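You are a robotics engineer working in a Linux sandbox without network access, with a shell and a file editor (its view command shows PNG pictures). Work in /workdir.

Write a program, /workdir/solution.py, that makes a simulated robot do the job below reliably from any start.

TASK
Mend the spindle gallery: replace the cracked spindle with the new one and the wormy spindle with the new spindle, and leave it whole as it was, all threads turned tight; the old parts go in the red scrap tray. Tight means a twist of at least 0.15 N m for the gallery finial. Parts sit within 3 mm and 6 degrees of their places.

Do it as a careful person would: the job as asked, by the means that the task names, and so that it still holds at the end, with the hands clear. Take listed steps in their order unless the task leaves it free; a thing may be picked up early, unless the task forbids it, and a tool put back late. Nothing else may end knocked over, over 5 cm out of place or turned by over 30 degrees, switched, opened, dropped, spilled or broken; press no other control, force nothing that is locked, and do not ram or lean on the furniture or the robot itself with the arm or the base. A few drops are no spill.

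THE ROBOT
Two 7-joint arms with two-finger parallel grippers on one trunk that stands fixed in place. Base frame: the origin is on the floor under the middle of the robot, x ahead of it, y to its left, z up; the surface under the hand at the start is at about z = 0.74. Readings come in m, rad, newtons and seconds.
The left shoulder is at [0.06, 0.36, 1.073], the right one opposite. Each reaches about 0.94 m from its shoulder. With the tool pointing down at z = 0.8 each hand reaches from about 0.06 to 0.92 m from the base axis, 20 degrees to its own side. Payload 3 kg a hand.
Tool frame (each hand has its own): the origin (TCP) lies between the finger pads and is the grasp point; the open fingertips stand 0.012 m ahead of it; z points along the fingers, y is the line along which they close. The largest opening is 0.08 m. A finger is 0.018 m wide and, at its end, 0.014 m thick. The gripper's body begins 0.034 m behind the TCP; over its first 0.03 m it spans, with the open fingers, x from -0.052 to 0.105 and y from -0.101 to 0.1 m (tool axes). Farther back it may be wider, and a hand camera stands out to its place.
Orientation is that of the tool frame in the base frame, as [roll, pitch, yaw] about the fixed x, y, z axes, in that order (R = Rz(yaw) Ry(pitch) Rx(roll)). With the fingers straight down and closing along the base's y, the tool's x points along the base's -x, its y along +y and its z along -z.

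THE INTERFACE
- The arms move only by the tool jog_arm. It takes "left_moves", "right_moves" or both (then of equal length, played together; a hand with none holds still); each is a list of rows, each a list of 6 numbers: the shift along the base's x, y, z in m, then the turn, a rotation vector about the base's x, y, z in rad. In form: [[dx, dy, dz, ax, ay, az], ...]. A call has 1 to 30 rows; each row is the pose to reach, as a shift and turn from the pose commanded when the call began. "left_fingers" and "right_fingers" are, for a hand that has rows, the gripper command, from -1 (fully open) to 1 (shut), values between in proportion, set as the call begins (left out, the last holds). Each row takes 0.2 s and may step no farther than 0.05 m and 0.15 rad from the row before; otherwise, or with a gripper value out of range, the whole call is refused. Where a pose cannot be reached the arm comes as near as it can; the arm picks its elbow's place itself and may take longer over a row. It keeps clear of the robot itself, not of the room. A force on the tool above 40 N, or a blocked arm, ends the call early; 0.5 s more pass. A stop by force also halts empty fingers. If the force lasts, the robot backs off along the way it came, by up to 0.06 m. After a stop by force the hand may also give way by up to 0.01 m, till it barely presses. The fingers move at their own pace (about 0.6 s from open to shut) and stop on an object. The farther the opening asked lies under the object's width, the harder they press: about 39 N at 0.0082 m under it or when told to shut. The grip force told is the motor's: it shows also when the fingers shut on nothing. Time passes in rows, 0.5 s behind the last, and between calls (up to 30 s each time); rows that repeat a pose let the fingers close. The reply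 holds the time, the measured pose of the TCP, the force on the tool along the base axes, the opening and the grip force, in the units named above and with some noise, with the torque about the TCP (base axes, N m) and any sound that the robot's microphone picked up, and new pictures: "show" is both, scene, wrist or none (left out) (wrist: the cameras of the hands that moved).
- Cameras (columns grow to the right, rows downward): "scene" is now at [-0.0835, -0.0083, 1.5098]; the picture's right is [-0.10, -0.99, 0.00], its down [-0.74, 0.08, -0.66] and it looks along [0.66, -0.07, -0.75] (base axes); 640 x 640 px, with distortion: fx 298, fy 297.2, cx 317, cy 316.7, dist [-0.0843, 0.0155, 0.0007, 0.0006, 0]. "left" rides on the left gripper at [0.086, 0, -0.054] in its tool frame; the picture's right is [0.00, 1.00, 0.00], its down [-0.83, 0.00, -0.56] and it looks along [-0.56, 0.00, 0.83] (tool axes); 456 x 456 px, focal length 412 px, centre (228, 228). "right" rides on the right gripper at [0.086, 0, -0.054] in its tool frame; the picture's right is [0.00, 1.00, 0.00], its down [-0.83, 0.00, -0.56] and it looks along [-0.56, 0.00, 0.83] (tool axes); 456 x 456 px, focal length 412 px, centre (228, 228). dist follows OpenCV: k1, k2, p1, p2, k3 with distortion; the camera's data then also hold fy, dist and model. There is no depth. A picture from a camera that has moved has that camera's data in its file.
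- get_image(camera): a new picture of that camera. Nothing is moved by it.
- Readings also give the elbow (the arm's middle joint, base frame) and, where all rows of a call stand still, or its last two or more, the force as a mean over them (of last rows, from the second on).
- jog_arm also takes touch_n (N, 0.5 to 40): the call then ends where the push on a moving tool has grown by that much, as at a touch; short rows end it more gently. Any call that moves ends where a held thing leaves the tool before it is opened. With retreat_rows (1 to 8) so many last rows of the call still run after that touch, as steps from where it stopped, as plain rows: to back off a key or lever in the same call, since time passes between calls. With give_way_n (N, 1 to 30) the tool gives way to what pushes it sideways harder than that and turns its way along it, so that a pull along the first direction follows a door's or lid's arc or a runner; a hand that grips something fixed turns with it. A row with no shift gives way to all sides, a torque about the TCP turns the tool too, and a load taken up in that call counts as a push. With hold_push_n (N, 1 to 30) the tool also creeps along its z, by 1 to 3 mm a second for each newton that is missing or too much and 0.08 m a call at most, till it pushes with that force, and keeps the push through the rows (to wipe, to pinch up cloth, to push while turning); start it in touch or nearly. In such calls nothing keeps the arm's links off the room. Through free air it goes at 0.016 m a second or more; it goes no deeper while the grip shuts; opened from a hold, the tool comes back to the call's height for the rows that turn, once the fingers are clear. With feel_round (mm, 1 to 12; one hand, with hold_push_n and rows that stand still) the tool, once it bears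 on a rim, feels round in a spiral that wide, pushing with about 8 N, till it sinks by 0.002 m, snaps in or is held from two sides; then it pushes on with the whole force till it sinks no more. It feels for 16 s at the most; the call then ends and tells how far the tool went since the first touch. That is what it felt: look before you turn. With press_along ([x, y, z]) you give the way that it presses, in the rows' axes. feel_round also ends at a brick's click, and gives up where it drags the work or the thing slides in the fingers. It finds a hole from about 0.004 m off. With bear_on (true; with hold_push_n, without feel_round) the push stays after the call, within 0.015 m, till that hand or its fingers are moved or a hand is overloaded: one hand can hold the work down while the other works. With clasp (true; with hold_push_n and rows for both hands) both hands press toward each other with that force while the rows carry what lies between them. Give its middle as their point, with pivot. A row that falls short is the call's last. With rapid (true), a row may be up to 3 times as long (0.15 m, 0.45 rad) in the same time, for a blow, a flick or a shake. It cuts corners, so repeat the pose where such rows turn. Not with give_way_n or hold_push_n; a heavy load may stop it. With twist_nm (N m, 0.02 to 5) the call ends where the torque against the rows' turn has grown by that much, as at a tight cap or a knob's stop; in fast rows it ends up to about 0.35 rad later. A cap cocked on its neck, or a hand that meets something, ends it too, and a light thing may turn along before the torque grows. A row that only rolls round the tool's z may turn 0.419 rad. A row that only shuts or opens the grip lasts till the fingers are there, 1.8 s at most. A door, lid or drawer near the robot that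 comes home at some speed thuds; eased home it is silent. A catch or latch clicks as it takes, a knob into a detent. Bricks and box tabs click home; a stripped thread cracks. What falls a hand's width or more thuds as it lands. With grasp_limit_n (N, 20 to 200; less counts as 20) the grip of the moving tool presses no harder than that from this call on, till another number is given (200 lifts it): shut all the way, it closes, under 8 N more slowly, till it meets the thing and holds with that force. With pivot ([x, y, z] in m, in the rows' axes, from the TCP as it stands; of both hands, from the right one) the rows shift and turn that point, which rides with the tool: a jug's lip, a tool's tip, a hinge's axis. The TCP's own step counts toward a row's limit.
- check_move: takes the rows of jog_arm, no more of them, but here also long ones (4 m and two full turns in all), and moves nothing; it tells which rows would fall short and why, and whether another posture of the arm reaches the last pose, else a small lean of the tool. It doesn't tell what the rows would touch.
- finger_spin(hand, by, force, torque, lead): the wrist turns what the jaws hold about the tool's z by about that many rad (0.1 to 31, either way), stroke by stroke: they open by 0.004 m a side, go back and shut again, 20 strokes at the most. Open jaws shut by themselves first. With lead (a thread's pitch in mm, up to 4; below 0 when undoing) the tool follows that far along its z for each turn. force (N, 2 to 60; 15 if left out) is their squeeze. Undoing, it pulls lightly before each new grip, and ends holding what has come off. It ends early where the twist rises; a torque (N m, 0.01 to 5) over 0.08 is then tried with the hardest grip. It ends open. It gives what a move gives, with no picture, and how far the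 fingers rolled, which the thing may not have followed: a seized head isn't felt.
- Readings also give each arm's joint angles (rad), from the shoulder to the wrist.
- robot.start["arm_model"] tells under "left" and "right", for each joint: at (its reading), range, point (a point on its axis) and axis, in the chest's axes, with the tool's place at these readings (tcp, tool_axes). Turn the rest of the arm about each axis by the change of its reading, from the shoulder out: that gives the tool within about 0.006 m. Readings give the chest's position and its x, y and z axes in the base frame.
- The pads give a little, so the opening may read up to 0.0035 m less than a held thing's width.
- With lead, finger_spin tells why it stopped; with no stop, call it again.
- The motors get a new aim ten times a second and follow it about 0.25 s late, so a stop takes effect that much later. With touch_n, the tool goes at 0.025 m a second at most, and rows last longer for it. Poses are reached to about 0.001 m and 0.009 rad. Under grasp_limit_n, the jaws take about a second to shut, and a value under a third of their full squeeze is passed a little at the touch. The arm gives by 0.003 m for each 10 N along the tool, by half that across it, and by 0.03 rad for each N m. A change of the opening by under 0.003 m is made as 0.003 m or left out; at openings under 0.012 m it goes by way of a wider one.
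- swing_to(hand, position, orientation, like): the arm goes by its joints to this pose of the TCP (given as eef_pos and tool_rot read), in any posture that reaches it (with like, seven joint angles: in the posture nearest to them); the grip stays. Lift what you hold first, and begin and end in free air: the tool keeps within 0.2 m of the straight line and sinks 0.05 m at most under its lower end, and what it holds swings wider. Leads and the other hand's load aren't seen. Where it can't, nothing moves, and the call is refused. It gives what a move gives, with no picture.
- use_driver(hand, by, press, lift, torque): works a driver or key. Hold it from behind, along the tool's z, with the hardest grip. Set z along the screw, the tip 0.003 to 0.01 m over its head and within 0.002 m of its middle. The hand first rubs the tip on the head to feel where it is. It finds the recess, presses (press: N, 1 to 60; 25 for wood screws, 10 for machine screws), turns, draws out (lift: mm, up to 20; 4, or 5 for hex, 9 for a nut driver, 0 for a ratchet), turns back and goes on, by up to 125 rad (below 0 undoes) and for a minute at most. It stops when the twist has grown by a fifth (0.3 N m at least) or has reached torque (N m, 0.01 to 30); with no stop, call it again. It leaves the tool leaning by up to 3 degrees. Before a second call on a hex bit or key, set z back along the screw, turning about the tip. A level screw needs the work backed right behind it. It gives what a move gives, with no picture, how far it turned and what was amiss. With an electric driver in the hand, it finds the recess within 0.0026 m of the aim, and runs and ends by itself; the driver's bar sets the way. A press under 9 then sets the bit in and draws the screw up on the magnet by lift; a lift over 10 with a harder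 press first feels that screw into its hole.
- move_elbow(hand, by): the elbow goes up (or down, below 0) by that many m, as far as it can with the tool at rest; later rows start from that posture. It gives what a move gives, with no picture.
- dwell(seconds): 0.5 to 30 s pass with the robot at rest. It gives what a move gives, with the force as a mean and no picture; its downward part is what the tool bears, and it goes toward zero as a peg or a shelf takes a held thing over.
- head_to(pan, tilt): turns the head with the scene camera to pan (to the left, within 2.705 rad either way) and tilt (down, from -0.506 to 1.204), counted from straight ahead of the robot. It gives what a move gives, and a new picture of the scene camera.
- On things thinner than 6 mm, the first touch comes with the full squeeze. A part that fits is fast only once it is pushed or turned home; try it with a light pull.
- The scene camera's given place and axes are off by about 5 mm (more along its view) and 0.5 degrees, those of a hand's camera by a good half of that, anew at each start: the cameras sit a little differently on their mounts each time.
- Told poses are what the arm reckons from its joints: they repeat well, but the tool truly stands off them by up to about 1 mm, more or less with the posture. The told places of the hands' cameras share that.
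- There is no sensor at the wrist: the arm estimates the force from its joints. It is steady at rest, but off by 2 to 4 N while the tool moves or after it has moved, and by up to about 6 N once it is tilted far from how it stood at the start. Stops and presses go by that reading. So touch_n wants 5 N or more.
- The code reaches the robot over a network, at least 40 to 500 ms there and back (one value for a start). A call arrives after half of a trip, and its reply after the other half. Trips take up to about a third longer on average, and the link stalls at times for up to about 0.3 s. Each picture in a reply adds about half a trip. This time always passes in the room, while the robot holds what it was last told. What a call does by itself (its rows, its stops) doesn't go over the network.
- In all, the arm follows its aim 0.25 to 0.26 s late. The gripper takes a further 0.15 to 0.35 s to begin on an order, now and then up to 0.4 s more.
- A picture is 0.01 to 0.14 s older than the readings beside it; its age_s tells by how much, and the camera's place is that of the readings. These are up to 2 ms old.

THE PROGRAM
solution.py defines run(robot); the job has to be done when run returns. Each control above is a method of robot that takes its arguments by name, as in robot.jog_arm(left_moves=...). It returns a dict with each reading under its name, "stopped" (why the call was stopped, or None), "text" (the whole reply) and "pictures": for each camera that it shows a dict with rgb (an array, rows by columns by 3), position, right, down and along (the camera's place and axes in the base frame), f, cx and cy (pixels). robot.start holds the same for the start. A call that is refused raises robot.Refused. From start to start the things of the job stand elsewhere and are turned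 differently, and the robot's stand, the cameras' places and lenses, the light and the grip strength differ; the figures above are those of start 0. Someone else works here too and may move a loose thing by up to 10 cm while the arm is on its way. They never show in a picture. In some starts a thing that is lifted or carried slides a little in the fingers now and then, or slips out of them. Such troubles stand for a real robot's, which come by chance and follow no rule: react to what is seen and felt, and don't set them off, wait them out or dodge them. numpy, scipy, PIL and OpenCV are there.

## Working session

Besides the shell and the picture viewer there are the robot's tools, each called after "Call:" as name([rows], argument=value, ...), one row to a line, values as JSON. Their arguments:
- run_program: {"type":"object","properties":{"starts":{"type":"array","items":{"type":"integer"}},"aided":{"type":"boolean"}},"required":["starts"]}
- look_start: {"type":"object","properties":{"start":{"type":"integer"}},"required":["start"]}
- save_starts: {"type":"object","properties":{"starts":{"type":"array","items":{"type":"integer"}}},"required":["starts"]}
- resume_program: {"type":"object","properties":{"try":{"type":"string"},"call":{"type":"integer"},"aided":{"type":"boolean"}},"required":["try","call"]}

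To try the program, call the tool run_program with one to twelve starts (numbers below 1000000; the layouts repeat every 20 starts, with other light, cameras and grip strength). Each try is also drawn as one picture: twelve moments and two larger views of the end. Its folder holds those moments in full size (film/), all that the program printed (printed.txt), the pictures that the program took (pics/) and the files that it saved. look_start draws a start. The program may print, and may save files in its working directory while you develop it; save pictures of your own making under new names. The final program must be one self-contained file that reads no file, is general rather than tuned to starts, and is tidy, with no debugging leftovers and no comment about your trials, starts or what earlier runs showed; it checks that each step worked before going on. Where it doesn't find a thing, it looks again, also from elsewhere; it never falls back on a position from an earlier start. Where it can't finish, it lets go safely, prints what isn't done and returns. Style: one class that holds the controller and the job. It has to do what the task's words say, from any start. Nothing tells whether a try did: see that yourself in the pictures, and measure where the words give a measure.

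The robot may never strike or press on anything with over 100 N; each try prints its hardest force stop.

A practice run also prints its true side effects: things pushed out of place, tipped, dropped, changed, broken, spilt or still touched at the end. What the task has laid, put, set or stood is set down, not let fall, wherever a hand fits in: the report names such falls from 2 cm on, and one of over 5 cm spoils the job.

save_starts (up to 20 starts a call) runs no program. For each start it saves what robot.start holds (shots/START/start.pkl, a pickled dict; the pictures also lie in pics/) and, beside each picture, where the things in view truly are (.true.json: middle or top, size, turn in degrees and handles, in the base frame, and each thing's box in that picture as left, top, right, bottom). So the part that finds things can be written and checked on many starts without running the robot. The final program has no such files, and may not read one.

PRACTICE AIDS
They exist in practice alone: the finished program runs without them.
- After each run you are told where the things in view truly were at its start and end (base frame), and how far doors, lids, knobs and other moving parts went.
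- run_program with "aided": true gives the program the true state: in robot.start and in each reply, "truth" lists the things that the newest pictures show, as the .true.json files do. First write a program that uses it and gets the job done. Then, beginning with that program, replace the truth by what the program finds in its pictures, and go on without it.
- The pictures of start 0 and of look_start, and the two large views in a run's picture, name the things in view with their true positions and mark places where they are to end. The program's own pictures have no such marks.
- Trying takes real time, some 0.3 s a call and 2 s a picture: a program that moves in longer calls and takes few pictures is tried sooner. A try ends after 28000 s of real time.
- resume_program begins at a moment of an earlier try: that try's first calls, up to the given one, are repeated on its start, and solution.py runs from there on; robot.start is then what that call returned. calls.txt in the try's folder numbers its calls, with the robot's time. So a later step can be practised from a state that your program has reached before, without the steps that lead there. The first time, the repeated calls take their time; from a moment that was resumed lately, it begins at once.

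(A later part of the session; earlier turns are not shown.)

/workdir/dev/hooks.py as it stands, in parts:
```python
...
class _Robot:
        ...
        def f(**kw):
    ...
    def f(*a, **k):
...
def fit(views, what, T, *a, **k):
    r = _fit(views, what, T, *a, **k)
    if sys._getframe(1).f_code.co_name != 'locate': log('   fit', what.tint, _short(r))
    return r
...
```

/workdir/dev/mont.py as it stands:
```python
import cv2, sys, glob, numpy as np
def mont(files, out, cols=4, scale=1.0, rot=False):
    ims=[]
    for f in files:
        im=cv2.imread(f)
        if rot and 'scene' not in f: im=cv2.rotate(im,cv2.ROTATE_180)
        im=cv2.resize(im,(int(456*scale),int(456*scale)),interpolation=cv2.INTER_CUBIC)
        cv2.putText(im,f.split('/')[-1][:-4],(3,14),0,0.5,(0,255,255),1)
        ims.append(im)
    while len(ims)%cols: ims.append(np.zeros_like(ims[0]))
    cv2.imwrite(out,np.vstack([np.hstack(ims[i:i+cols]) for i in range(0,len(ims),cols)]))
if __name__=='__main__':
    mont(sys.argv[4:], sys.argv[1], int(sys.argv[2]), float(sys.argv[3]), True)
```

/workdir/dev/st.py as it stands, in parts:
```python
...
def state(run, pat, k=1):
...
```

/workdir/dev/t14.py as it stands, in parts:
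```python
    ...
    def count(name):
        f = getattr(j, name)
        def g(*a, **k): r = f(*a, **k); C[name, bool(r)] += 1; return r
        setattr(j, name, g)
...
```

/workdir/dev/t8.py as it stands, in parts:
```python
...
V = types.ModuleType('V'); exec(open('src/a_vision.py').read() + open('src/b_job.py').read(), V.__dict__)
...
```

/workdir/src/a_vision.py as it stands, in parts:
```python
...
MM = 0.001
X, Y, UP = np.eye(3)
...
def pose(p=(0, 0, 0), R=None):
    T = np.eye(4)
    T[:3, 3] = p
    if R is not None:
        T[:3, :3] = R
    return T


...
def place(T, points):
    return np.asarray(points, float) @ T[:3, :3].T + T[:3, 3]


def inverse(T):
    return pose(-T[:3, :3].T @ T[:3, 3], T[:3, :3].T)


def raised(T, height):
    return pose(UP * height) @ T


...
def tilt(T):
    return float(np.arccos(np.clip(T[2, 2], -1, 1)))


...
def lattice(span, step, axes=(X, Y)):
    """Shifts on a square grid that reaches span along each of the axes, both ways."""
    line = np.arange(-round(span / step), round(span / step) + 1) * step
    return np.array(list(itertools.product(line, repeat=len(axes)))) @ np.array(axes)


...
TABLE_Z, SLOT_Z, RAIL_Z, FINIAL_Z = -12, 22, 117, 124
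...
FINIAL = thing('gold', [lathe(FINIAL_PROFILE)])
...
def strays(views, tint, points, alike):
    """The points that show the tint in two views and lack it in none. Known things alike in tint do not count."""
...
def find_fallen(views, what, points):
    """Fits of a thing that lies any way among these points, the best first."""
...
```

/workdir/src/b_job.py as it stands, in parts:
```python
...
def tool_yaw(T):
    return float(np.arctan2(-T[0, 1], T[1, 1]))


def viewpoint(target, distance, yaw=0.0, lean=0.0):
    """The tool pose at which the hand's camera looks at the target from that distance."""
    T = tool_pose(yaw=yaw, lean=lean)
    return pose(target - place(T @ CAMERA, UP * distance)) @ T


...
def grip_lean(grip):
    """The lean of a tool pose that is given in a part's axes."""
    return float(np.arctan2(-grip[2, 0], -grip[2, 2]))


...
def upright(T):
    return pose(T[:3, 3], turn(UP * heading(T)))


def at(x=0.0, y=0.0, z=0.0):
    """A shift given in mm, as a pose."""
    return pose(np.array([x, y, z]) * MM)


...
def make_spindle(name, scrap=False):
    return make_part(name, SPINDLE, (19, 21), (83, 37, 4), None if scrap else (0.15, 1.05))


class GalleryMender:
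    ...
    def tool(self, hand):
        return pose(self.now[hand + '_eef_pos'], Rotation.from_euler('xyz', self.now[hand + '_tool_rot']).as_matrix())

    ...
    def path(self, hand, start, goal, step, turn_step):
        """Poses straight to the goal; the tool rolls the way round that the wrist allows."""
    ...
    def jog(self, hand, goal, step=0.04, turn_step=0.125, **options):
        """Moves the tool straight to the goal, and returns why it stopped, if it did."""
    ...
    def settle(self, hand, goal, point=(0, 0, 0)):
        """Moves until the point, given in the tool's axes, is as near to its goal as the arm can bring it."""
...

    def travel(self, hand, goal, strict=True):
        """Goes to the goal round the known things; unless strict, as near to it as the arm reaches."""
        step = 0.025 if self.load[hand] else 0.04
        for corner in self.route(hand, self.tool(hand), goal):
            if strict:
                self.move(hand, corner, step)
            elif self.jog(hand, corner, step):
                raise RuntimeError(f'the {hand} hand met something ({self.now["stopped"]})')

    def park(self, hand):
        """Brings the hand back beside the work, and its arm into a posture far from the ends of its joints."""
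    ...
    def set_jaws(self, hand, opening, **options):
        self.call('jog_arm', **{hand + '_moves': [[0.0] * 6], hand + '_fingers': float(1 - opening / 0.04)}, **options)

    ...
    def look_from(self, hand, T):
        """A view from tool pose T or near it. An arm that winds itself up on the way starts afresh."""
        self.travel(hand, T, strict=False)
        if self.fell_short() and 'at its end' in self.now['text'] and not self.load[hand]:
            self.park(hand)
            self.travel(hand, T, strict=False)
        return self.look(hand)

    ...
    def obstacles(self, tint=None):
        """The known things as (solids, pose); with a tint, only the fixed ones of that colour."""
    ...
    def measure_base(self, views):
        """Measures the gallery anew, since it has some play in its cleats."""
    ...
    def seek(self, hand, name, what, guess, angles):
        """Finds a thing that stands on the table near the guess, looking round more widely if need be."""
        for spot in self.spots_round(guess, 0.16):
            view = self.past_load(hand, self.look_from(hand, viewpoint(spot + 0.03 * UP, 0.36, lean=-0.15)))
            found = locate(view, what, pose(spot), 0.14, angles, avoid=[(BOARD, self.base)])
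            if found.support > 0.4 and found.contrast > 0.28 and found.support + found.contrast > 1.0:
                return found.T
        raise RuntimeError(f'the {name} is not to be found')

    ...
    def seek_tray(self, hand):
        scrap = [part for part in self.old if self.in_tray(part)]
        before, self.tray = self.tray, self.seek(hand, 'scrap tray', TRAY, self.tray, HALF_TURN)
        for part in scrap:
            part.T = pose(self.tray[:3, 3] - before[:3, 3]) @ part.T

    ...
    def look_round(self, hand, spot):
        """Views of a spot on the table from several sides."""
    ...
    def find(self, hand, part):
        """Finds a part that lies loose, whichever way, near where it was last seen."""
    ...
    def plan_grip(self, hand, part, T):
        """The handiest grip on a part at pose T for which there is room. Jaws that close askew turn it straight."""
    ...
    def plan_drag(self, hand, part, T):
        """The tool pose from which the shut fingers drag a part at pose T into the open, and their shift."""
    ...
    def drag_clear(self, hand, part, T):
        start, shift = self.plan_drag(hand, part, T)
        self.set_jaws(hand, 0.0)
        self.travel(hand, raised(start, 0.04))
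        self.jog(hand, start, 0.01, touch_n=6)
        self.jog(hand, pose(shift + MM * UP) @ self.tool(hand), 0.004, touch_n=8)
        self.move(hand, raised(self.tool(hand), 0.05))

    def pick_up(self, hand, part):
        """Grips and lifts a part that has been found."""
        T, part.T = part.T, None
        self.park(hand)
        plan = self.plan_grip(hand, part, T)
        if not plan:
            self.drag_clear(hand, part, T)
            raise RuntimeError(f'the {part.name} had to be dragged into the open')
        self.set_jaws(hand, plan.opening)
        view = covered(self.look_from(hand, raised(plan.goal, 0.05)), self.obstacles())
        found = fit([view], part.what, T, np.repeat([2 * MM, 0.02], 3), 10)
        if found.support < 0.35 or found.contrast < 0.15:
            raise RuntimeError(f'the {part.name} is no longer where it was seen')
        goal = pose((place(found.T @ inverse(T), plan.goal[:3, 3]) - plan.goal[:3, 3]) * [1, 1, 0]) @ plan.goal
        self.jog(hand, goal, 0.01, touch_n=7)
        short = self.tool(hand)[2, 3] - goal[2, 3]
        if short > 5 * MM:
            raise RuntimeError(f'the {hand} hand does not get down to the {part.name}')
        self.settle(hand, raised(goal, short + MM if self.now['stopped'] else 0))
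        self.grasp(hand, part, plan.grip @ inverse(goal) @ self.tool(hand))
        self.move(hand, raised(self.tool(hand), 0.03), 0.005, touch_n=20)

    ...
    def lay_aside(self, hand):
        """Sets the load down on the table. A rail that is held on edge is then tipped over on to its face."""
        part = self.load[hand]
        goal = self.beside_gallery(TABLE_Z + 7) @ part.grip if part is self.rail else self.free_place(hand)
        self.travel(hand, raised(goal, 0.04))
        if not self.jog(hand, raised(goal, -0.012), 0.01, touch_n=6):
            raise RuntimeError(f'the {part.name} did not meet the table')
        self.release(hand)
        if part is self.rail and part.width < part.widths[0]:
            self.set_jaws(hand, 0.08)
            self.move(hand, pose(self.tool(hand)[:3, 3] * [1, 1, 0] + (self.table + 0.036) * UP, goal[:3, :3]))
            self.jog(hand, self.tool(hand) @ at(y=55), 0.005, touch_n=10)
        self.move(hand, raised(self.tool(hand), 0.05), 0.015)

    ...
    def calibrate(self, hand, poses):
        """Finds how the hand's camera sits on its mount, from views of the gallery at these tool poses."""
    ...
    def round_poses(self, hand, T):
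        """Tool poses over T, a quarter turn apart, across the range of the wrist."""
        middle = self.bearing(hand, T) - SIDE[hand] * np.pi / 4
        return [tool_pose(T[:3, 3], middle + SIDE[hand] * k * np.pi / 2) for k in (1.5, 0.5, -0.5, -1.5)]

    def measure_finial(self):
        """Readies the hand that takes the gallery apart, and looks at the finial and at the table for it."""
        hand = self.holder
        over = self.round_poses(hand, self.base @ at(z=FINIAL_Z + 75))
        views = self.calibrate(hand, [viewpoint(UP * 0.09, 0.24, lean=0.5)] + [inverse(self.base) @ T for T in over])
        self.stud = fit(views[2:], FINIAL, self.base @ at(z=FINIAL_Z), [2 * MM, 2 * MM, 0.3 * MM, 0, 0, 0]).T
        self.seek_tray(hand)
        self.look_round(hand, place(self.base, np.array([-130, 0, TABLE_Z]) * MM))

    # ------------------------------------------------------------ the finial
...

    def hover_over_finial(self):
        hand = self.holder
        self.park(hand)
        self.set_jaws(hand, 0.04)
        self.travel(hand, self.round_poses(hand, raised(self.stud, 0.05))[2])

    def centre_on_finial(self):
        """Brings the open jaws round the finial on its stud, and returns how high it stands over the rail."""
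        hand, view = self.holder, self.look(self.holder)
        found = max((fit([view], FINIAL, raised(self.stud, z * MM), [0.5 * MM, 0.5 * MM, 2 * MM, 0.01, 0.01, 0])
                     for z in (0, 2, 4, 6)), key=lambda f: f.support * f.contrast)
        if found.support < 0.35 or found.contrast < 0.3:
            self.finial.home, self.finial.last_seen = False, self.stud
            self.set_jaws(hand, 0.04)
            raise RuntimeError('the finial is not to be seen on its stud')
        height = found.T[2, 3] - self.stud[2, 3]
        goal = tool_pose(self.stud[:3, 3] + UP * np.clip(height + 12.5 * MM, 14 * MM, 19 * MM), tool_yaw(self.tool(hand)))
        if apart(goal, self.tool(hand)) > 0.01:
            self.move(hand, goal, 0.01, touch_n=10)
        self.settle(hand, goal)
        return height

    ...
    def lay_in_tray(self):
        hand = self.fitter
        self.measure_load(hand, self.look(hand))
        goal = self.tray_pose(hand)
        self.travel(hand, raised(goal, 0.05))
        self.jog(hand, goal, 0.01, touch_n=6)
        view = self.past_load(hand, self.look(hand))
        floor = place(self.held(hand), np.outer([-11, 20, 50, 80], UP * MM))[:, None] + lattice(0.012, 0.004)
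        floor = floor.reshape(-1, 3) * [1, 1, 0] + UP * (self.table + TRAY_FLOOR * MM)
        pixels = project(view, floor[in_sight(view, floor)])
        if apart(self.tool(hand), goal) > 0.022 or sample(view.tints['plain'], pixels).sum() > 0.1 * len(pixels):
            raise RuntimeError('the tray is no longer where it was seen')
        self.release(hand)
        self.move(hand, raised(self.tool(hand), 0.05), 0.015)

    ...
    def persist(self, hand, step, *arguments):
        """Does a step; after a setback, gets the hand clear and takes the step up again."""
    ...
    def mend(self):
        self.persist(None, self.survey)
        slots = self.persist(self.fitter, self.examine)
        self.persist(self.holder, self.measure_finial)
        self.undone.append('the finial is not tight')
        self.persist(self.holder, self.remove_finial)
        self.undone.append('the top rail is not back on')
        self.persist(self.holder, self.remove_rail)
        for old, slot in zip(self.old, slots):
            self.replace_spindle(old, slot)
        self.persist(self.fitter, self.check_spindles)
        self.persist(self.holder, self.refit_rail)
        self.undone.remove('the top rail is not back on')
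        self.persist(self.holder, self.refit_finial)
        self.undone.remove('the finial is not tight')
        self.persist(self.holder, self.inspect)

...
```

```bash
cd /workdir && cat dev/hooks.py dev/x_force.py dev/lg.sh dev/st.py dev/t14.py dev/t11.py; ls; ls tries 2>/dev/null | tail -30
```

```text
# ================================================================ DEV HOOKS (not in the final program)
import functools, pickle, sys, traceback
np.set_printoptions(precision=4, suppress=True, linewidth=250)
LOG = open('log.txt', 'w')
STATE = NS(job=None, calls=0, truth=None, depth=0, drop=None, pics=[])
def log(*a): print(' ' * STATE.depth, *a, file=LOG, flush=True)
def _short(v):
    if isinstance(v, np.ndarray) and v.shape == (4, 4): return '<%s h%.1f t%.1f>' % (v[:3, 3].round(4), np.degrees(heading(v)), np.degrees(tilt(v)))
    if isinstance(v, NS) and hasattr(v, 'support'): return '%s s%.2f c%.2f' % (_short(v.T), v.support, v.contrast)
    if isinstance(v, NS): return getattr(v, 'name', getattr(v, 'tint', 'ns'))
    if isinstance(v, (list, tuple)) and len(v) and isinstance(v[0], (NS, np.ndarray)): return '[%d]' % len(v)
    if isinstance(v, float): return '%.4f' % v
    return str(v)[:150]
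def _truth(keys=('finial', 'rail', 'spindle', 'base', 'red scrap')):
    return '; '.join('%s %s y%d t%d' % (o['name'].replace('gallery ', '').replace('spindle', 'sp'), o['centre'], o['yaw'], o['tilt']) for o in STATE.truth or []
                     if 'centre' in o and any(k in o['name'] for k in keys) and 'leaflet' not in o['name'])
def _drop(robot, kw):
    """practice only: lets the held part go once it has been carried STATE.drop[name] metres"""
    hand = 'left' if 'left_moves' in kw else 'right'
    part = STATE.job.load[hand]
    if not part or hand + '_fingers' in kw: return None
    left = STATE.drop(part)
    if left is None: return None
    rows = np.array(kw[hand + '_moves']); way = np.cumsum(np.linalg.norm(np.diff(np.vstack([np.zeros(6), rows])[:, :3], axis=0), axis=1))
    if way[-1] < left[0]: left[0] -= way[-1]; return None
    k = int(np.searchsorted(way, left[0])); left[0] = np.inf
    job = STATE.job; start = job.tool(hand)
    poses = [pose(start[:3, 3] + r[:3], turn(r[3:]) @ start[:3, :3]) for r in rows]
    k = max(0, k - 1)
    if k: job.now = robot.jog_arm(**job.rows(hand, poses[:k])); STATE.calls += 1
    log('DROP', part.name, _short(job.held(hand)))
    job.now = robot.jog_arm(**job.rows(hand, poses[k:k + 4]), **{hand + '_fingers': float(1 - (part.width + 0.012) / 0.04)}); STATE.calls += 2
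    r = robot.jog_arm(**{hand + '_moves': [[0.0] * 6] * 4}); r = robot.jog_arm(**{hand + '_moves': [[0.0] * 6], hand + '_fingers': 1.0}); STATE.calls += 1; r['stopped'] = 'the held thing left the tool'
    return r
class _Robot:
    def __init__(self, robot): self._r = robot; self.start = robot.start; self.Refused = robot.Refused
    def __getattr__(self, name):
        def f(**kw):
            r = _drop(self._r, kw) if name == 'jog_arm' and STATE.drop else None
            if r is None: r = getattr(self._r, name)(**kw); STATE.calls += 1
            if name == 'get_image': STATE.pics.append(r['pictures'][kw['camera']])
            if name == 'get_image':
                STATE.truth = r.get('truth'); log('  #%d pic %s | %s' % (STATE.calls, kw['camera'], _truth()))
            elif name == 'check_move':
                if 'every row is in reach' not in r['text']: log('  #%d check' % STATE.calls, r['text'][:200])
            elif 'time' in r:
                h = kw.get('hand') or ('left' if 'left_moves' in kw else 'right')
                extra = {k: v for k, v in kw.items() if not k.endswith('_moves') and k != 'hand'}
                more = [l for l in r['text'].split('\n') if not l.startswith(('left_', 'right_', 'chest', 'head', 'time')) and 'joints allow' not in l]
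                log('  #%d %.1fs %s %s n%d %s ->' % (STATE.calls, r['time'], name[:4], h[0], len(kw.get(h + '_moves', [])), extra or ''), r[h + '_eef_pos'], r[h + '_tool_rot'], 'F', r[h + '_ft_force'], 'Tz', r[h + '_torque'][2], 'o', r[h + '_opening'], r[h + '_gripper_force'], 'q', np.round(r[h + '_joint angles'], 1).tolist(), *(['!!'] + more if more else []))
            return r
        return f
def _wrap(fn, name, skip=0):
    @functools.wraps(fn)
    def f(*a, **k):
        if skip: log('> %s' % name, *[_short(v) for v in a[skip:]])
        STATE.depth += 1
        try: r = fn(*a, **k)
        except RuntimeError as e:
            if not getattr(e, 'seen', 0): log('XX', name, e); e.seen = 1
            raise
        finally: STATE.depth -= 1
        if name == 'measure_load':
            p = a[0].load[a[1]]; log('< load', _short(a[0].held(a[1])), 'tcp in part', p.grip[:3, 3], 'lean %.3f' % np.arctan2(p.grip[0, 2], -p.grip[2, 2]))
        elif name == 'calibrate': log('< mount', a[0].mount[a[1]], _short(a[0].base))
        elif name == 'rate_spindles': log('<', {k: '%.3f/%.0f/%s' % (b.share, b.length * 1e3, b.seated) for k, b in r.items()})
        elif name == 'find': log('< find', _short(a[2].T))
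        elif name == 'plan_grip' and r: log('< plan', _short(r.goal), 'cost %.2f lean %.2f open %.3f' % (r.cost, grip_lean(inverse(a[2].shaft) @ r.grip), r.opening), r.grip[:3, 3])
        elif r is not None: log('< %s' % name, _short(r))
        return r
    return f
_QUIET = {'persist', 'can_visit', 'path', 'rows', 'route', 'call', 'tool', 'opening', 'held', 'bearing', 'roll', 'in_reach', 'jog', 'move', 'settle', 'travel', 'set_jaws', 'check_loads', 'fell_short', 'has_room', 'is_bare', 'misfit', 'spots_round', 'in_tray', 'beside_gallery', 'mend', 'look_past_load', 'look', 'look_from', 'look_at_gallery', 'gallery', 'obstacles', 'clearance', 'past_load', 'round_poses', 'best_pose', 'run', 'middle_yaw', 'model', 'hang', 'porch'}
for _n, _f in list(vars(GalleryMender).items()):
    if callable(_f) and not _n.startswith('_') and _n not in _QUIET: setattr(GalleryMender, _n, _wrap(_f, _n, 1))
locate = _wrap(locate, 'locate')
_fit = fit
def fit(views, what, T, *a, **k):
    r = _fit(views, what, T, *a, **k)
    if sys._getframe(1).f_code.co_name != 'locate': log('   fit', what.tint, _short(r))
    return r
def run(robot):
    STATE.job = GalleryMender(_Robot(robot))
    try: STATE.job.run()
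    except Exception as e:
        log(traceback.format_exc()); print('CRASH', repr(e)[:200])

_persist = GalleryMender.persist
def _p(self, hand, step, *a):
    STATE.step = step.__name__ + (str(a[1]) if len(a) > 1 else '')
    return _persist(self, hand, step, *a)
GalleryMender.persist = _p
_run = run
def run(robot):
    rng = np.random.default_rng(int(np.asarray(robot.start['pictures']['scene']['rgb']).sum()))
    reach = {'remove_finial': 0.25, 'remove_rail': 0.6, 'scrap_spindle102': 0.2, 'fit_spindle102': 0.25, 'scrap_spindle-52': 0.2, 'fit_spindle-52': 0.35, 'refit_rail': 0.7, 'refit_finial': 0.35}
    plan = {k: [rng.uniform(0.02, reach[k])] for k in rng.choice(list(reach), 3, replace=False)}
    print('plan', {str(k): round(v[0], 2) for k, v in plan.items()})
    STATE.drop = lambda part: plan.get(STATE.step)
    _run(robot)
#!/bin/bash
# lg.sh run from-regex count [occurrence] [keep-regex for truth]
f=$(ls -d runs/*$1* | tail -1)/log.txt
awk -v pat="$2" -v k="${4:-1}" '$0 ~ pat {c++} c>=k' $f | python3 -c "
import sys,re
keep=sys.argv[1]
for l in sys.stdin:
    l=l.rstrip()
    if ' pic ' in l or l.startswith(' END'):
        a,_,b=l.partition('|' if '|' in l else 'END')
        l=a+'| '+';'.join(x for x in b.split(';') if re.search(keep,x))
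    l=re.sub(r'\[-1.5708.*?\]|\[-3.1416.*?\]','',l); l=re.sub(r' q \[.*?\]','' if len(sys.argv)<3 else r'\g<0>',l); l=re.sub(r'(?<![0-9])0\.','.',l).replace('  ',' ').replace('jog_ ','').replace(\"'\",'')
    print(l[:260])
" "${5:-finial}" $6 2>/dev/null | head -$3
"""rebuilds the job's state from a log, up to the first line that matches"""
exec(open('dev/t8.py').read())
import pickle, itertools
START = pickle.load(open('shots/0/start.pkl', 'rb'))
def P(txt):
    m = re.search(r'<\[(.*?)\] h(\S+) t(\S+?)>', txt); return np.array(m[1].split(), float), np.radians(float(m[2])), np.radians(float(m[3]))
def level(txt): p, h, t = P(txt); return V.pose(p, V.turn(V.UP * h))
def state(run, pat, k=1):
    run = sorted(glob.glob('runs/*%s*' % run))[-1]; lines = open(run + '/log.txt').read().split('\n')
    end = [i for i, l in enumerate(lines) if re.search(pat, l)][k - 1]; lines = lines[:end + 1]
    j = V.GalleryMender(V.NS(start=START, check_move=None)); j.holder, j.fitter = 'right', 'left'; j.can_visit = lambda *a: True
    j.rail.shaft = V.pose(R=np.array([-V.UP, -V.X, V.Y]).T); what = None; j.last = {}
    for l in lines:
        s = l.strip()
        if s.startswith('< mount'): j.base = level(s); j.table = j.base[2, 3] - 0.012
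        if s.startswith('> seek ') : what = 'tray' if 'scrap' in s else 'stand'
        if s.startswith('< seek <'): setattr(j, what, level(s))
        if s.startswith('> grasp'):
            if 'finial' in s: j.finial.home = False; j.finial.T = None
            if 'rail' in s: j.rail.home = False
        if s.startswith('> draw_spindle'):
            p = P(s)[0]
            if 'new' in s: j.stocked.remove(min(j.stocked, key=lambda y: np.linalg.norm(V.place(j.stand, [0, y * MM, 0.024]) - p)))
            else: j.filled.remove(102 if 'cracked' in s else -52)
        if s.startswith('> insert_spindle'): slot = int(s.split()[-1])
        if s.startswith('> release left') and 'slot' in dir() and slot and slot not in j.filled: j.filled.append(slot); slot = None
        m = re.search(r'finial (\[[^]]*\]) y\S+ t0', s)
        if m and ' pic ' in s and not j.finial.home and eval(m[1])[2] < 0.76: j.finial.T = V.pose(np.array(eval(m[1])) - [0, 0, 0.015])
        m = re.search(r'#(\d+)', s)
        if m: call = int(m[1])
        if s.startswith('< look_round'): upto = call
        if s.startswith('< find'): j.found = P(s)
    ps = [p for p in pics(run) if p.call <= upto][-4:]
    j.table_views = [V.covered(view_of(p), j.obstacles()) for p in ps]; j.files = [p.file for p in ps]; j.truth = ps[-1].truth
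    return j
def spindle_pose(p, h, t, near):
    return V.pose(p, V.turn(V.UP * h) @ V.turn(V.Y * t))
exec(open('dev/st.py').read())
import collections
for run in ('020_start67', '020_start68'):
    j = state(run, 'XX free_place'); part = V.make_spindle('new'); j.load['left'] = part
    part.grip = V.tool_pose([0, 0, 0.083], 0, 1.75) @ V.at(z=-6); part.width = 0.019
    C = collections.Counter()
    def count(name):
        f = getattr(j, name)
        def g(*a, **k): r = f(*a, **k); C[name, bool(r)] += 1; return r
        setattr(j, name, g)
    count('has_room'); count('is_bare')
    try: print(j.free_place('left')[:3, 3])
    except RuntimeError as e: print(run, e)
    print(dict(C), [(V.place(V.inverse(j.base), T[:3, 3]) * 1e3).round() for T in (j.tray, j.stand, j.finial.T)], j.files)
exec(open('dev/t10.py').read().split('\nif __name__')[0])
START = pickle.load(open('shots/0/start.pkl', 'rb'))
def job_of(s):
    j = V.GalleryMender(V.NS(start=START, check_move=lambda **k: dict(text='every row is in reach')))
    j.shoulder, j.base, j.stand, j.tray, j.table, j.filled, j.stocked = s.shoulder, s.base, s.stand, s.tray, s.table, s.filled, s.stocked
    j.rail.home, j.finial.home, j.holder, j.fitter = s.rail_home, s.finial_home, 'right', 'left'
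    j.rail.shaft = V.pose(R=np.array([-V.UP, -V.X, V.Y]).T)
    j.table_views = views_of(s)
    j.can_visit = lambda *a: True
    return j
def one(a):
    s, T = a; what = what_of(s); j = job_of(s); t = time.time()
    part = j.finial if what is V.FINIAL else j.rail if what is V.RAIL else V.make_spindle('new')
    if what is V.FINIAL and V.tilt(T) < 0.12: T = V.pose(T[:3, 3])
    out = '%s %s %s tilt %.2f: ' % (s.id, s.name[:6], (V.place(V.inverse(s.base), centre(what, T)) * 1e3).round().astype(int), V.tilt(T))
    p = j.plan_grip(s.hand, part, T)
    if not p or len(sys.argv) > 2:
        try: a, b = j.plan_drag(s.hand, part, T)
        except RuntimeError: return out + 'NO DRAG %.0fs' % (time.time() - t)
        return out + 'drag %s %s yaw %.1f lean %.1f %.0fs' % (*[(V.place(V.inverse(s.base), P[:3, 3]) * 1e3).round() for P in (a, V.pose(b) @ a)], V.tool_yaw(a), V.grip_lean(a), time.time() - t)
    m = j.misfit(part, p.grip)
    out += 'c%.1f m%.2f l%.2f o%.0f %.0fs' % (p.cost, m, V.grip_lean(V.inverse(part.shaft) @ p.grip), p.opening * 1e3, time.time() - t)
    part.grip, part.width, part.hang, j.load[s.hand] = p.grip, part.widths[0], 0.03, part; t = time.time()
    if m > 0.05 and what is not V.RAIL or what is V.FINIAL:
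        try: F = j.free_place(s.hand); out += ' free %s %.0fs' % ((V.place(V.inverse(s.base), F[:2 + 1, 3]) * 1e3).round().astype(int), time.time() - t)
        except RuntimeError: out += ' NO PLACE %.0fs' % (time.time() - t)
    elif what is V.SPINDLE:
        try: out += ' yaw %s' % [round(V.tool_yaw(j.stance([j.porch(y), j.base @ V.at(0, y, 22)], [p.grip])), 1) for y in (102, -52)]
        except RuntimeError: out += ' NO STANCE'
    return out
if __name__ == '__main__':
    todo = [(s, T) for s, T in true_fits() if re.search(sys.argv[1], s.id + s.name)]
    with Pool(2) as P:
        for r in P.imap(one, todo): print(r, flush=True)
dev
pics
runs
shots
solution.py
src
start0
```

View /workdir/start0/pics/000_scene.png

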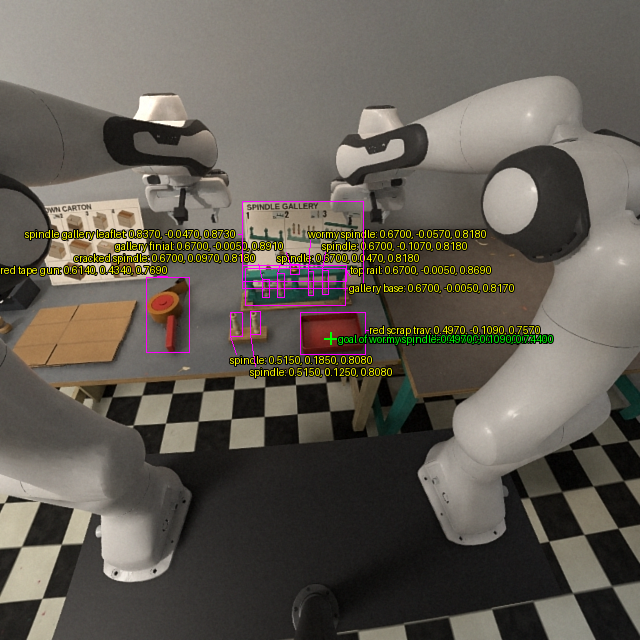

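```bash
cd /workdir && ls runs | tail -30; cat dev/layouts.py | head -40; cat dev/t8.py | head -60; python3 dev/t14.py
```

```text
017_start56
017_start57
018_start60
018_start61
018_start62
018_start63
018_start64
018_start65
018_start66
018_start67
018_start68
018_start69
018_start70
018_start71
019_start60
019_start61
019_start63
019_start64
019_start67
019_start68
019_start69
019_start70
020_start60
020_start61
020_start63
020_start64
020_start67
020_start68
020_start69
020_start70
LAYOUTS = [[0.67, -0.005, 0.497, -0.109, -90.0], [0.67, -0.055, 0.512, -0.159, -85.0], [0.72, -0.105, 0.557, -0.152, 167.0], [0.67, -0.055, 0.494, -0.081, -78.0], [0.62, 0.045, 0.47, -0.081, -86.0], [0.77, -0.055, 0.629, -0.161, 94.0], [0.67, -0.005, 0.512, -0.167, -85.0], [0.67, -0.055, 0.506, -0.134, -103.0], [0.62, -0.055, 0.451, -0.178, -84.0], [0.72, -0.055, 0.579, -0.224, -79.0], [0.62, -0.005, 0.456, -0.154, -75.0], [0.67, -0.055, 0.503, -0.184, -83.0], [0.67, -0.105, 0.504, -0.268, -74.0], [0.62, -0.005, 0.467, -0.104, -95.0], [0.67, 0.045, 0.497, -0.13, -86.0], [0.72, -0.055, 0.559, -0.237, -90.0], [0.67, -0.055, 0.51, -0.176, -90.0], [0.67, 0.045, 0.503, -0.034, -84.0], [0.67, -0.055, 0.501, -0.204, -83.0], [0.62, -0.005, 0.464, -0.131, -77.0]]
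import sys, re, time; sys.path.insert(0,'dev')
from dbg import *
import types
V = types.ModuleType('V'); exec(open('src/a_vision.py').read() + open('src/b_job.py').read(), V.__dict__)
from layouts import LAYOUTS
MM = 0.001
def L(f, opening=0.08, mount=np.zeros(6)):
    p = load_pic(f); v = V.make_view(p, mount)
    if 'scene' not in f: v.tool = v.told @ V.inverse(V.CAMERA); v.covers = [(V.fingers(opening), v.tool)]
    return v
def G(run):
    n = int(run.split('start')[1]) % 20
    return V.pose([LAYOUTS[n][0], LAYOUTS[n][1], 0.752])
def pics(run):
    """yields NS(file, hand, opening, mount, truth, next line, step) for each hand picture in the log"""
    lines = open(run + '/log.txt').read().split('\n'); n = dict(left=0, right=0); op = dict(left=.08, right=.08); mount = dict(left=np.zeros(6), right=np.zeros(6))
    files = {h: sorted(glob.glob(run + '/pics/*_%s.png' % h))[1:] for h in n}; cal = None; steps = []
    for i, l in enumerate(lines):
        m = re.search(r's (?:jog_|fing) ([lr]) .* o ([\d.]+) ', l)
        if m: op['left' if m[1] == 'l' else 'right'] = float(m[2])
        m = re.match(r'( *)> (\w+)(.*)', l)
        if m:
            steps = [s for s in steps if s[0] < len(m[1])] + [(len(m[1]), m[2])]
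            if m[2] == 'calibrate': cal = m[3].split()[0]
        m = re.search(r'< mount \[(.*?)\]', l)
        if m: mount[cal] = np.array(m[1].split(), float)
        m = re.search(r'( *)#(\d+) pic (left|right) \|(.*)', l)
        if m:
            h = m[3]; tr = [(t[0].strip(), np.array(eval(t[1])), int(t[2]), int(t[3])) for t in re.findall(r'([a-z ]+) (\[.*?\]) y(-?\d+) t(-?\d+)', m[4])]
            if n[h] < len(files[h]):
                yield V.NS(file=files[h][n[h]], call=int(m[2]), hand=h, opening=op[h], mount=mount[h].copy(), truth=tr, next=lines[i + 1], steps=[s[1] for s in steps if s[0] < len(m[1]) - 1], run=run)
            n[h] += 1
def view_of(p): return L(p.file, p.opening, p.mount)
def tinted(v, t): return V.NS(**{**vars(v), 'rgb': np.dstack([v.tints[t] * 200] * 3).astype('float32')})
[0.571      0.206      0.75850392]
{('has_room', False): 203, ('has_room', True): 44, ('is_bare', True): 1} [array([-166.,  -80.,  -12.]), array([-158.,  159.,  -12.]), array([-200.,   59.,  -13.])] ['runs/020_start67/pics/422_left.png', 'runs/020_start67/pics/424_left.png', 'runs/020_start67/pics/426_left.png', 'runs/020_start67/pics/429_left.png']
020_start68 there is no free place for the new
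{('has_room', False): 396, ('has_room', True): 95} [array([-168., -120.,  -12.]), array([-155.,  162.,  -12.]), array([-140.,   19.,  -12.])] ['runs/020_start68/pics/275_left.png', 'runs/020_start68/pics/277_left.png', 'runs/020_start68/pics/279_left.png', 'runs/020_start68/pics/281_left.png']
```

```bash
cd /workdir && cp src/b_job.py dev/b_job_v20.py && python3 - <<'EOF'
import re
s = open('src/b_job.py').read()
def rep(a, b, n=1):
    global s
    assert s.count(a) == n, (a, s.count(a))
    s = s.replace(a, b)

rep("found.support > 0.4 and found.contrast > 0.28 and found.support + found.contrast > 1.0", "found.support > 0.25 and found.contrast > 0.28 and found.support + found.contrast > 1.0")

rep('''    def travel(self, hand, goal, strict=True):''', '''    def come_down(self, hand, goal, beyond=0.0):
        """Lowers the tool to the goal, or that much beyond it, slowly at the last. Tells whether it met something."""
        return bool(self.jog(hand, raised(goal, 0.008), 0.01, touch_n=7)
                    or self.jog(hand, raised(goal, -beyond), 0.002, touch_n=6))

    def travel(self, hand, goal, strict=True):''')
rep('''        self.jog(hand, start, 0.01, touch_n=6)
''', '''        self.come_down(hand, start)
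''')
rep('''        self.jog(hand, goal, 0.01, touch_n=7)
        short = self.tool(hand)[2, 3] - goal[2, 3]
        if short > 5 * MM:
            raise RuntimeError(f'the {hand} hand does not get down to the {part.name}')
        self.settle(hand, raised(goal, short + MM if self.now['stopped'] else 0))
''', '''        touched = self.come_down(hand, goal)
        short = self.tool(hand)[2, 3] - goal[2, 3]
        if short > 5 * MM:
            raise RuntimeError(f'the {hand} hand does not get down to the {part.name}')
        self.settle(hand, raised(goal, short + MM if touched else 0))
''')
rep('''        if not self.jog(hand, raised(goal, -0.012), 0.01, touch_n=6):
''', '''        if not self.come_down(hand, goal, 0.012):
''')
rep('''        self.jog(hand, goal, 0.01, touch_n=6)
        view = self.past_load''', '''        self.come_down(hand, goal)
        view = self.past_load''')

# finial
rep('''    def measure_finial(self):
        """Readies the hand that takes the gallery apart, and looks at the finial and at the table for it."""
        hand = self.holder
        over = self.round_poses(hand, self.base @ at(z=FINIAL_Z + 75))
        views = self.calibrate(hand, [viewpoint(UP * 0.09, 0.24, lean=0.5)] + [inverse(self.base) @ T for T in over])
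        self.stud = fit(views[2:], FINIAL, self.base @ at(z=FINIAL_Z), [2 * MM, 2 * MM, 0.3 * MM, 0, 0, 0]).T
        self.seek_tray(hand)
        self.look_round(hand, place(self.base, np.array([-130, 0, TABLE_Z]) * MM))
''', '''    def prepare(self):
        """Readies the hand that takes the gallery apart, and looks over the table for a place for the finial."""
        hand = self.holder
        over = self.round_poses(hand, self.base @ at(z=FINIAL_Z + 75))
        self.calibrate(hand, [viewpoint(UP * 0.09, 0.24, lean=0.5)] + [inverse(self.base) @ T for T in over])
        self.seek_tray(hand)
        self.look_round(hand, self.work_spot(hand))
''')
rep("self.persist(self.holder, self.measure_finial)", "self.persist(self.holder, self.prepare)")
rep('''    def hover_over_finial(self):
        hand = self.holder
        self.park(hand)
        self.set_jaws(hand, 0.04)
        self.travel(hand, self.round_poses(hand, raised(self.stud, 0.05))[2])
''', '''    def look_over_middle(self):
        """Views of the middle of the gallery from all round."""
        hand = self.holder
        self.set_jaws(hand, 0.05)
        return [self.look_from(hand, T) for T in self.round_poses(hand, self.base @ at(z=FINIAL_Z + 55))]

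    def hover_over_finial(self):
        """Measures where the finial stands on its stud, and stays above it."""
        hand = self.holder
        self.park(hand)
        views = self.look_over_middle()
        seat = upright(self.measure_base(views) @ at(z=FINIAL_Z))
        found = max((fit(views, FINIAL, raised(seat, z * MM), [2 * MM, 2 * MM, MM, 0, 0, 0]) for z in (0, 3, 6)),
                    key=lambda f: f.support * f.contrast)
        self.stud = raised(found.T, seat[2, 3] - found.T[2, 3])
        if found.support < 0.35 or found.contrast < 0.3:
            self.finial.home, self.finial.last_seen, self.stud = False, seat, seat
            raise RuntimeError('the finial is not to be seen on its stud')
        self.set_jaws(hand, 0.04)
        self.travel(hand, self.round_poses(hand, raised(self.stud, 0.05))[2])
''')
rep('''            self.finial.home, self.finial.last_seen = False, self.stud
            self.set_jaws(hand, 0.04)
            raise RuntimeError('the finial is not to be seen on its stud')
        height''', '''            self.set_jaws(hand, 0.04)
            raise RuntimeError('the finial is not where it was measured')
        height''')
rep('''        hand = self.holder
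        self.set_jaws(hand, 0.05)
        views = [self.look_from(hand, T) for T in self.round_poses(hand, self.base @ at(z=FINIAL_Z + 50))]
        base = self.measure_base(views)
''', '''        views = self.look_over_middle()
        base = self.measure_base(views)
''')
open('src/b_job.py', 'w').write(s)
EOF
grep -n "XX\|DROP" runs/020_start61/log.txt runs/020_start64/log.txt | cut -c1-200; sed -n 1,60p dev/t10.py
```

```text
runs/020_start61/log.txt:195:   DROP finial <[ 0.5297 -0.0165  0.8412] h90.2 t0.2>
runs/020_start61/log.txt:198:   XX lay_aside the finial slipped out of the right hand
runs/020_start61/log.txt:569:    DROP new spindle <[0.5211 0.1132 0.786 ] h-0.3 t0.3>
runs/020_start61/log.txt:572:    XX insert_spindle the new spindle slipped out of the left hand
runs/020_start61/log.txt:615:       XX plan_drag there is no getting at the new spindle where it lies
runs/020_start61/log.txt:657:       XX plan_drag there is no getting at the new spindle where it lies
runs/020_start61/log.txt:699:       XX plan_drag there is no getting at the new spindle where it lies
runs/020_start61/log.txt:748:     XX pick_up the new spindle had to be dragged into the open
runs/020_start61/log.txt:798:     XX pick_up the new spindle had to be dragged into the open
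runs/020_start61/log.txt:799:  XX replace_spindle too many setbacks in one step
runs/020_start64/log.txt:224:  DROP top rail <[ 0.6216 -0.329   0.9089] h0.1 t0.1>
runs/020_start64/log.txt:227:  XX remove_rail the top rail slipped out of the right hand
runs/020_start64/log.txt:622:    DROP new spindle <[0.4809 0.166  0.7897] h-0.1 t0.1>
runs/020_start64/log.txt:625:    XX insert_spindle the new spindle slipped out of the left hand
runs/020_start64/log.txt:846:   DROP top rail <[ 0.5872 -0.0986  0.9086] h0.3 t0.2>
runs/020_start64/log.txt:849:   XX lower_rail the top rail slipped out of the right hand
runs/020_start64/log.txt:930:     XX pick_up the top rail had to be dragged into the open
runs/020_start64/log.txt:1013:     XX pick_up the top rail had to be dragged into the open
runs/020_start64/log.txt:1089:       XX plan_drag there is no getting at the top rail where it lies
runs/020_start64/log.txt:1164:       XX plan_drag there is no getting at the top rail where it lies
runs/020_start64/log.txt:1239:       XX plan_drag there is no getting at the top rail where it lies
exec(open('dev/t9.py').read().split("if __name__")[0])
import itertools
def job_of(s):
    j = V.GalleryMender.__new__(V.GalleryMender)
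    j.shoulder, j.base, j.stand, j.tray, j.table, j.filled, j.stocked = s.shoulder, s.base, s.stand, s.tray, s.table, s.filled, s.stocked
    j.rail = V.NS(home=s.rail_home, T=None); j.finial = V.NS(home=s.finial_home, T=None); j.load = dict(left=None, right=None); j.scrap = []
    return j
def true_fits():
    F = {}
    for k in ('finial', 'rail', 'spindle'): F.update(pickle.load(open('/tmp/fits_%s.pkl' % k, 'rb')))
    seen = {}
    for s in load_samples():
        what = what_of(s); old = seen.setdefault(s.id[:2] + what.tint, [])
        for T, su, c in F[s.id]:
            if su > 0.6 and (what is not V.SPINDLE or su > 0.68) and all(np.linalg.norm(centre(what, T) - q) > 0.012 for q in old):
                old.append(centre(what, T)); yield s, T; break
def options(j, hand, T, what):
    out = []
    R0 = V.pose(T[:3, 3], V.lying(T[:3, 2]))
    holds = (83, 37, 4) if what is V.SPINDLE else (6,)
    for z, lean, spin, back in itertools.product(holds, np.arange(-11, 12) * 0.2, np.arange(24) * np.pi / 12, (0, 3, 6, 9)):
        G = R0 @ V.pose(R=V.turn(V.UP * spin)) @ V.tool_pose([0, 0, z * MM], 0, lean) @ V.at(z=-back)
        if G[2, 2] > -0.66 or abs(G[2, 1]) > 0.3 or not j.in_reach(hand, G): continue
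        tips = V.place(G, V.skin(V.fingers(0.032), 5 * MM)); body = V.place(G, V.HAND_SKIN)
        if tips[:, 2].min() < j.table + 0.5 * MM or body[:, 2].min() < j.table + 3 * MM: continue
        if V.gaps(tips, j.obstacles()).min() < 0.5 * MM: continue
        if V.gaps(body, j.obstacles()).min() < 3 * MM: continue
        out.append((z, round(lean, 1), back))
    return out
if __name__ == '__main__':
  if len(sys.argv) > 1: V.HAND_SKIN = V.skin(V.HAND[:4] + [V.box((90, 90), (-270, -112))])
  for s, T in true_fits():
    what = what_of(s)
    if what is not V.SPINDLE: continue
    j = job_of(s); o = options(j, s.hand, T, what)
    L = V.inverse(s.base) @ T
    good = [x for x in o if x[0] == 83 and 0 < x[1] <= 1.05]
    print(s.id, s.name[:7], 'foot', (L[:3, 3] * 1e3).round(), 'top', (V.place(L, [0, 0, 0.088]) * 1e3).round(), len(o), 'holds', sorted({x[0] for x in o}), 'direct', min([x[1] for x in good], default=None))
```

```bash
cd /workdir && cat > dev/t15.py <<'EOF'
exec(open('dev/st.py').read())
import collections, os
def case(run, k, kind):
    f = '/tmp/case_%s_%d.pkl' % (run, k)
    j = state(run, r'< find', k); hand = j.holder if kind != 'spindle' else j.fitter
    part = dict(rail=j.rail, finial=j.finial).get(kind) or V.make_spindle('new')
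    if not os.path.exists(f):
        j.look_round = lambda *a: j.table_views; part.last_seen = V.pose(j.found[0])
        j.find(hand, part); pickle.dump(part.T, open(f, 'wb'))
    T = pickle.load(open(f, 'rb')); part.T = None
    return j, hand, part, T
def show(j, T): return (V.place(V.inverse(j.base), T[:3, 3]) * 1e3).round()
if __name__ == '__main__':
  for run, k, kind in [a.split(',') for a in sys.argv[1:]]:
    j, hand, part, T = case(run, int(k), kind); L = V.inverse(j.base) @ T @ part.shaft; t = time.time()
    ends = [0, 0.088] if kind == 'spindle' else [-0.17, 0.17]
    print(run, k, kind, 'ends', [(V.place(L, V.UP * e) * 1e3).round() for e in ends], 'tilt %.2f' % V.tilt(T), 'tray', show(j, j.tray), 'stand', show(j, j.stand), j.stocked, j.filled, j.files[0])
    p = j.plan_grip(hand, part, T)
    if p: print('  grip', show(j, p.goal), 'cost %.2f' % p.cost, 'yaw %.2f lean %.2f' % (V.tool_yaw(p.goal), V.grip_lean(p.goal)), p.grip[:3, 3].round(3), '%.0fs' % (time.time() - t)); continue
    try: a, b = j.plan_drag(hand, part, T); print('  drag', show(j, a), show(j, V.pose(b) @ a), 'yaw %.2f lean %.2f' % (V.tool_yaw(a), V.grip_lean(a)), '%.0fs' % (time.time() - t))
    except RuntimeError as e: print('  ', e, '%.0fs' % (time.time() - t))
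EOF
grep -n "< find" runs/020_start61/log.txt runs/020_start64/log.txt | cut -c1-200
```

```text
runs/020_start61/log.txt:226:   < find <[ 0.5286 -0.022   0.7399] h0.0 t0.0>
runs/020_start61/log.txt:361:   < find <[ 0.471  -0.1717  0.7581] h-111.3 t91.4>
runs/020_start61/log.txt:535:   < find <[ 0.5323 -0.143   0.7582] h65.1 t91.2>
runs/020_start61/log.txt:607:    < find <[0.6086 0.07   0.7541] h93.1 t91.3>
runs/020_start61/log.txt:649:    < find <[0.6087 0.0708 0.7538] h96.4 t91.2>
runs/020_start61/log.txt:691:    < find <[0.6091 0.0704 0.7537] h93.8 t91.2>
runs/020_start61/log.txt:733:    < find <[0.6085 0.071  0.7542] h93.8 t91.5>
runs/020_start61/log.txt:783:    < find <[0.6024 0.0701 0.7536] h93.5 t91.4>
runs/020_start64/log.txt:293:   < find <[ 0.6241 -0.3791  0.7478] h8.0 t177.8>
runs/020_start64/log.txt:404:   < find <[ 0.4354 -0.075   0.7561] h123.7 t91.2>
runs/020_start64/log.txt:589:   < find <[ 0.4982 -0.0895  0.7562] h-41.3 t90.6>
runs/020_start64/log.txt:661:    < find <[0.5063 0.1162 0.7519] h114.7 t91.1>
runs/020_start64/log.txt:728:    < find <[0.3981 0.283  0.7518] h-150.0 t91.2>
runs/020_start64/log.txt:916:    < find <[ 0.5502 -0.0472  0.7571] h-177.1 t89.2>
runs/020_start64/log.txt:998:    < find <[ 0.5414 -0.0478  0.7585] h-175.8 t65.6>
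runs/020_start64/log.txt:1081:    < find <[ 0.5387 -0.0479  0.7586] h-175.2 t59.5>
runs/020_start64/log.txt:1156:    < find <[ 0.5386 -0.0478  0.7581] h-175.3 t59.4>
runs/020_start64/log.txt:1231:    < find <[ 0.5386 -0.048   0.7585] h-175.3 t59.4>
```

```bash
cd /workdir && (python3 dev/t15.py 020_start61,4,spindle 020_start61,8,spindle & python3 dev/t15.py 020_start64,6,rail 020_start64,8,rail; wait)
```

```text
020_start61 4 spindle ends [array([-199., -115.,    5.]), array([-163.,  -34.,    4.])] tilt 1.58 tray [-158. -103.  -12.] stand [-154.  161.  -12.] [] [-102, 52, 102] runs/020_start61/pics/321_left.png
  grip [-165.  -40.   13.] cost 1.06 yaw 1.15 lean 0.15 [-0.009  0.     0.082] 1s
020_start64 6 rail ends [array([-82.,  77.,   5.]), array([ -60., -262.,    5.])] tilt 1.56 tray [-151. -127.  -12.] stand [-156.  159.  -12.] [] [-102, 52, 102, -52] runs/020_start64/pics/430_right.png
  drag [ -44. -118.   25.] [ -69. -118.   25.] yaw -0.00 lean 0.45 38sTraceback (most recent call last):
  File "/workdir/dev/t15.py", line 15, in <module>
    j, hand, part, T = case(run, int(k), kind); L = V.inverse(j.base) @ T @ part.shaft; t = time.time()
                       ~~~~^^^^^^^^^^^^^^^^^^^
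  File "/workdir/dev/t15.py", line 5, in case
    j = state(run, r'< find', k); hand = j.holder if kind != 'spindle' else j.fitter
  File "<string>", line 34, in state
  File "<string>", line 33, in view_of
TypeError: 'numpy.ndarray' object is not callable
Traceback (most recent call last):
  File "/workdir/dev/t15.py", line 15, in <module>
    j, hand, part, T = case(run, int(k), kind); L = V.inverse(j.base) @ T @ part.shaft; t = time.time()
                       ~~~~^^^^^^^^^^^^^^^^^^^
  File "/workdir/dev/t15.py", line 5, in case
    j = state(run, r'< find', k); hand = j.holder if kind != 'spindle' else j.fitter
  File "<string>", line 34, in state
  File "<string>", line 33, in view_of
TypeError: 'numpy.ndarray' object is not callable
```

```bash
cd /workdir && rm -f /tmp/case_*.pkl && python3 - <<'EOF'
s = open('dev/t15.py').read()
s = s.replace("L = V.inverse(j.base) @ T @ part.shaft", "S = V.inverse(j.base) @ T @ part.shaft").replace("V.place(L, V.UP * e)", "V.place(S, V.UP * e)")
s = s.replace("""        j.look_round = lambda *a: j.table_views; part.last_seen = V.pose(j.found[0])
        j.find(hand, part); pickle.dump(part.T, open(f, 'wb'))
""", """        room = (V.lattice(0.26, 5 * MM)[:, None] + np.arange(5, 165, 5)[:, None] * MM * V.UP).reshape(-1, 3); what = part.what
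        fs = V.find_fallen(j.table_views, what, V.strays(j.table_views, what.tint, j.found[0] * [1, 1, 0] + j.table * V.UP + room, j.obstacles(what.tint)))
        pickle.dump([x for x in fs if np.linalg.norm(x.T[:3, 3] - j.found[0]) < 0.01][0].T, open(f, 'wb'))
""")
open('dev/t15.py', 'w').write(s)
EOF
(python3 dev/t15.py 020_start61,4,spindle 020_start61,8,spindle > /tmp/a.txt 2>&1 & python3 dev/t15.py 020_start64,6,rail 020_start64,8,rail; wait); cat /tmp/a.txt; python3 dev/mont.py /tmp/m.png 2 1 runs/020_start64/pics/430_right.png $(ls runs/020_start64/pics/*right.png | tail -3)
```

```text
020_start64 6 rail ends [array([-82.,  77.,   5.]), array([ -60., -262.,    5.])] tilt 1.56 tray [-151. -127.  -12.] stand [-156.  159.  -12.] [] [-102, 52, 102, -52] runs/020_start64/pics/430_right.png
  drag [ -44. -118.   25.] [ -69. -118.   25.] yaw -0.00 lean 0.45 37s
020_start64 8 rail ends [array([-96.,  76.,   6.]), array([ -68., -263.,    6.])] tilt 1.04 tray [-151. -127.  -12.] stand [-156.  159.  -12.] [] [-102, 52, 102, -52] runs/020_start64/pics/473_right.png
  grip [ -76. -175.   16.] cost 1.47 yaw 1.65 lean 0.60 [ 0.    -0.082  0.01 ] 2s
020_start61 4 spindle ends [array([-61., 126.,   2.]), array([-55.,  38.,  -0.])] tilt 1.59 tray [-158. -103.  -12.] stand [-154.  161.  -12.] [] [-102, 52, 102] runs/020_start61/pics/321_left.png
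   there is no getting at the new where it lies 23s
020_start61 8 spindle ends [array([-67., 126.,   2.]), array([-62.,  39.,  -1.])] tilt 1.60 tray [-158. -103.  -12.] stand [-154.  161.  -12.] [] [-102, 52, 102] runs/020_start61/pics/385_left.png
  drag [-45.  75.  21.] [-97. 105.  21.] yaw -0.00 lean 0.45 8s
```

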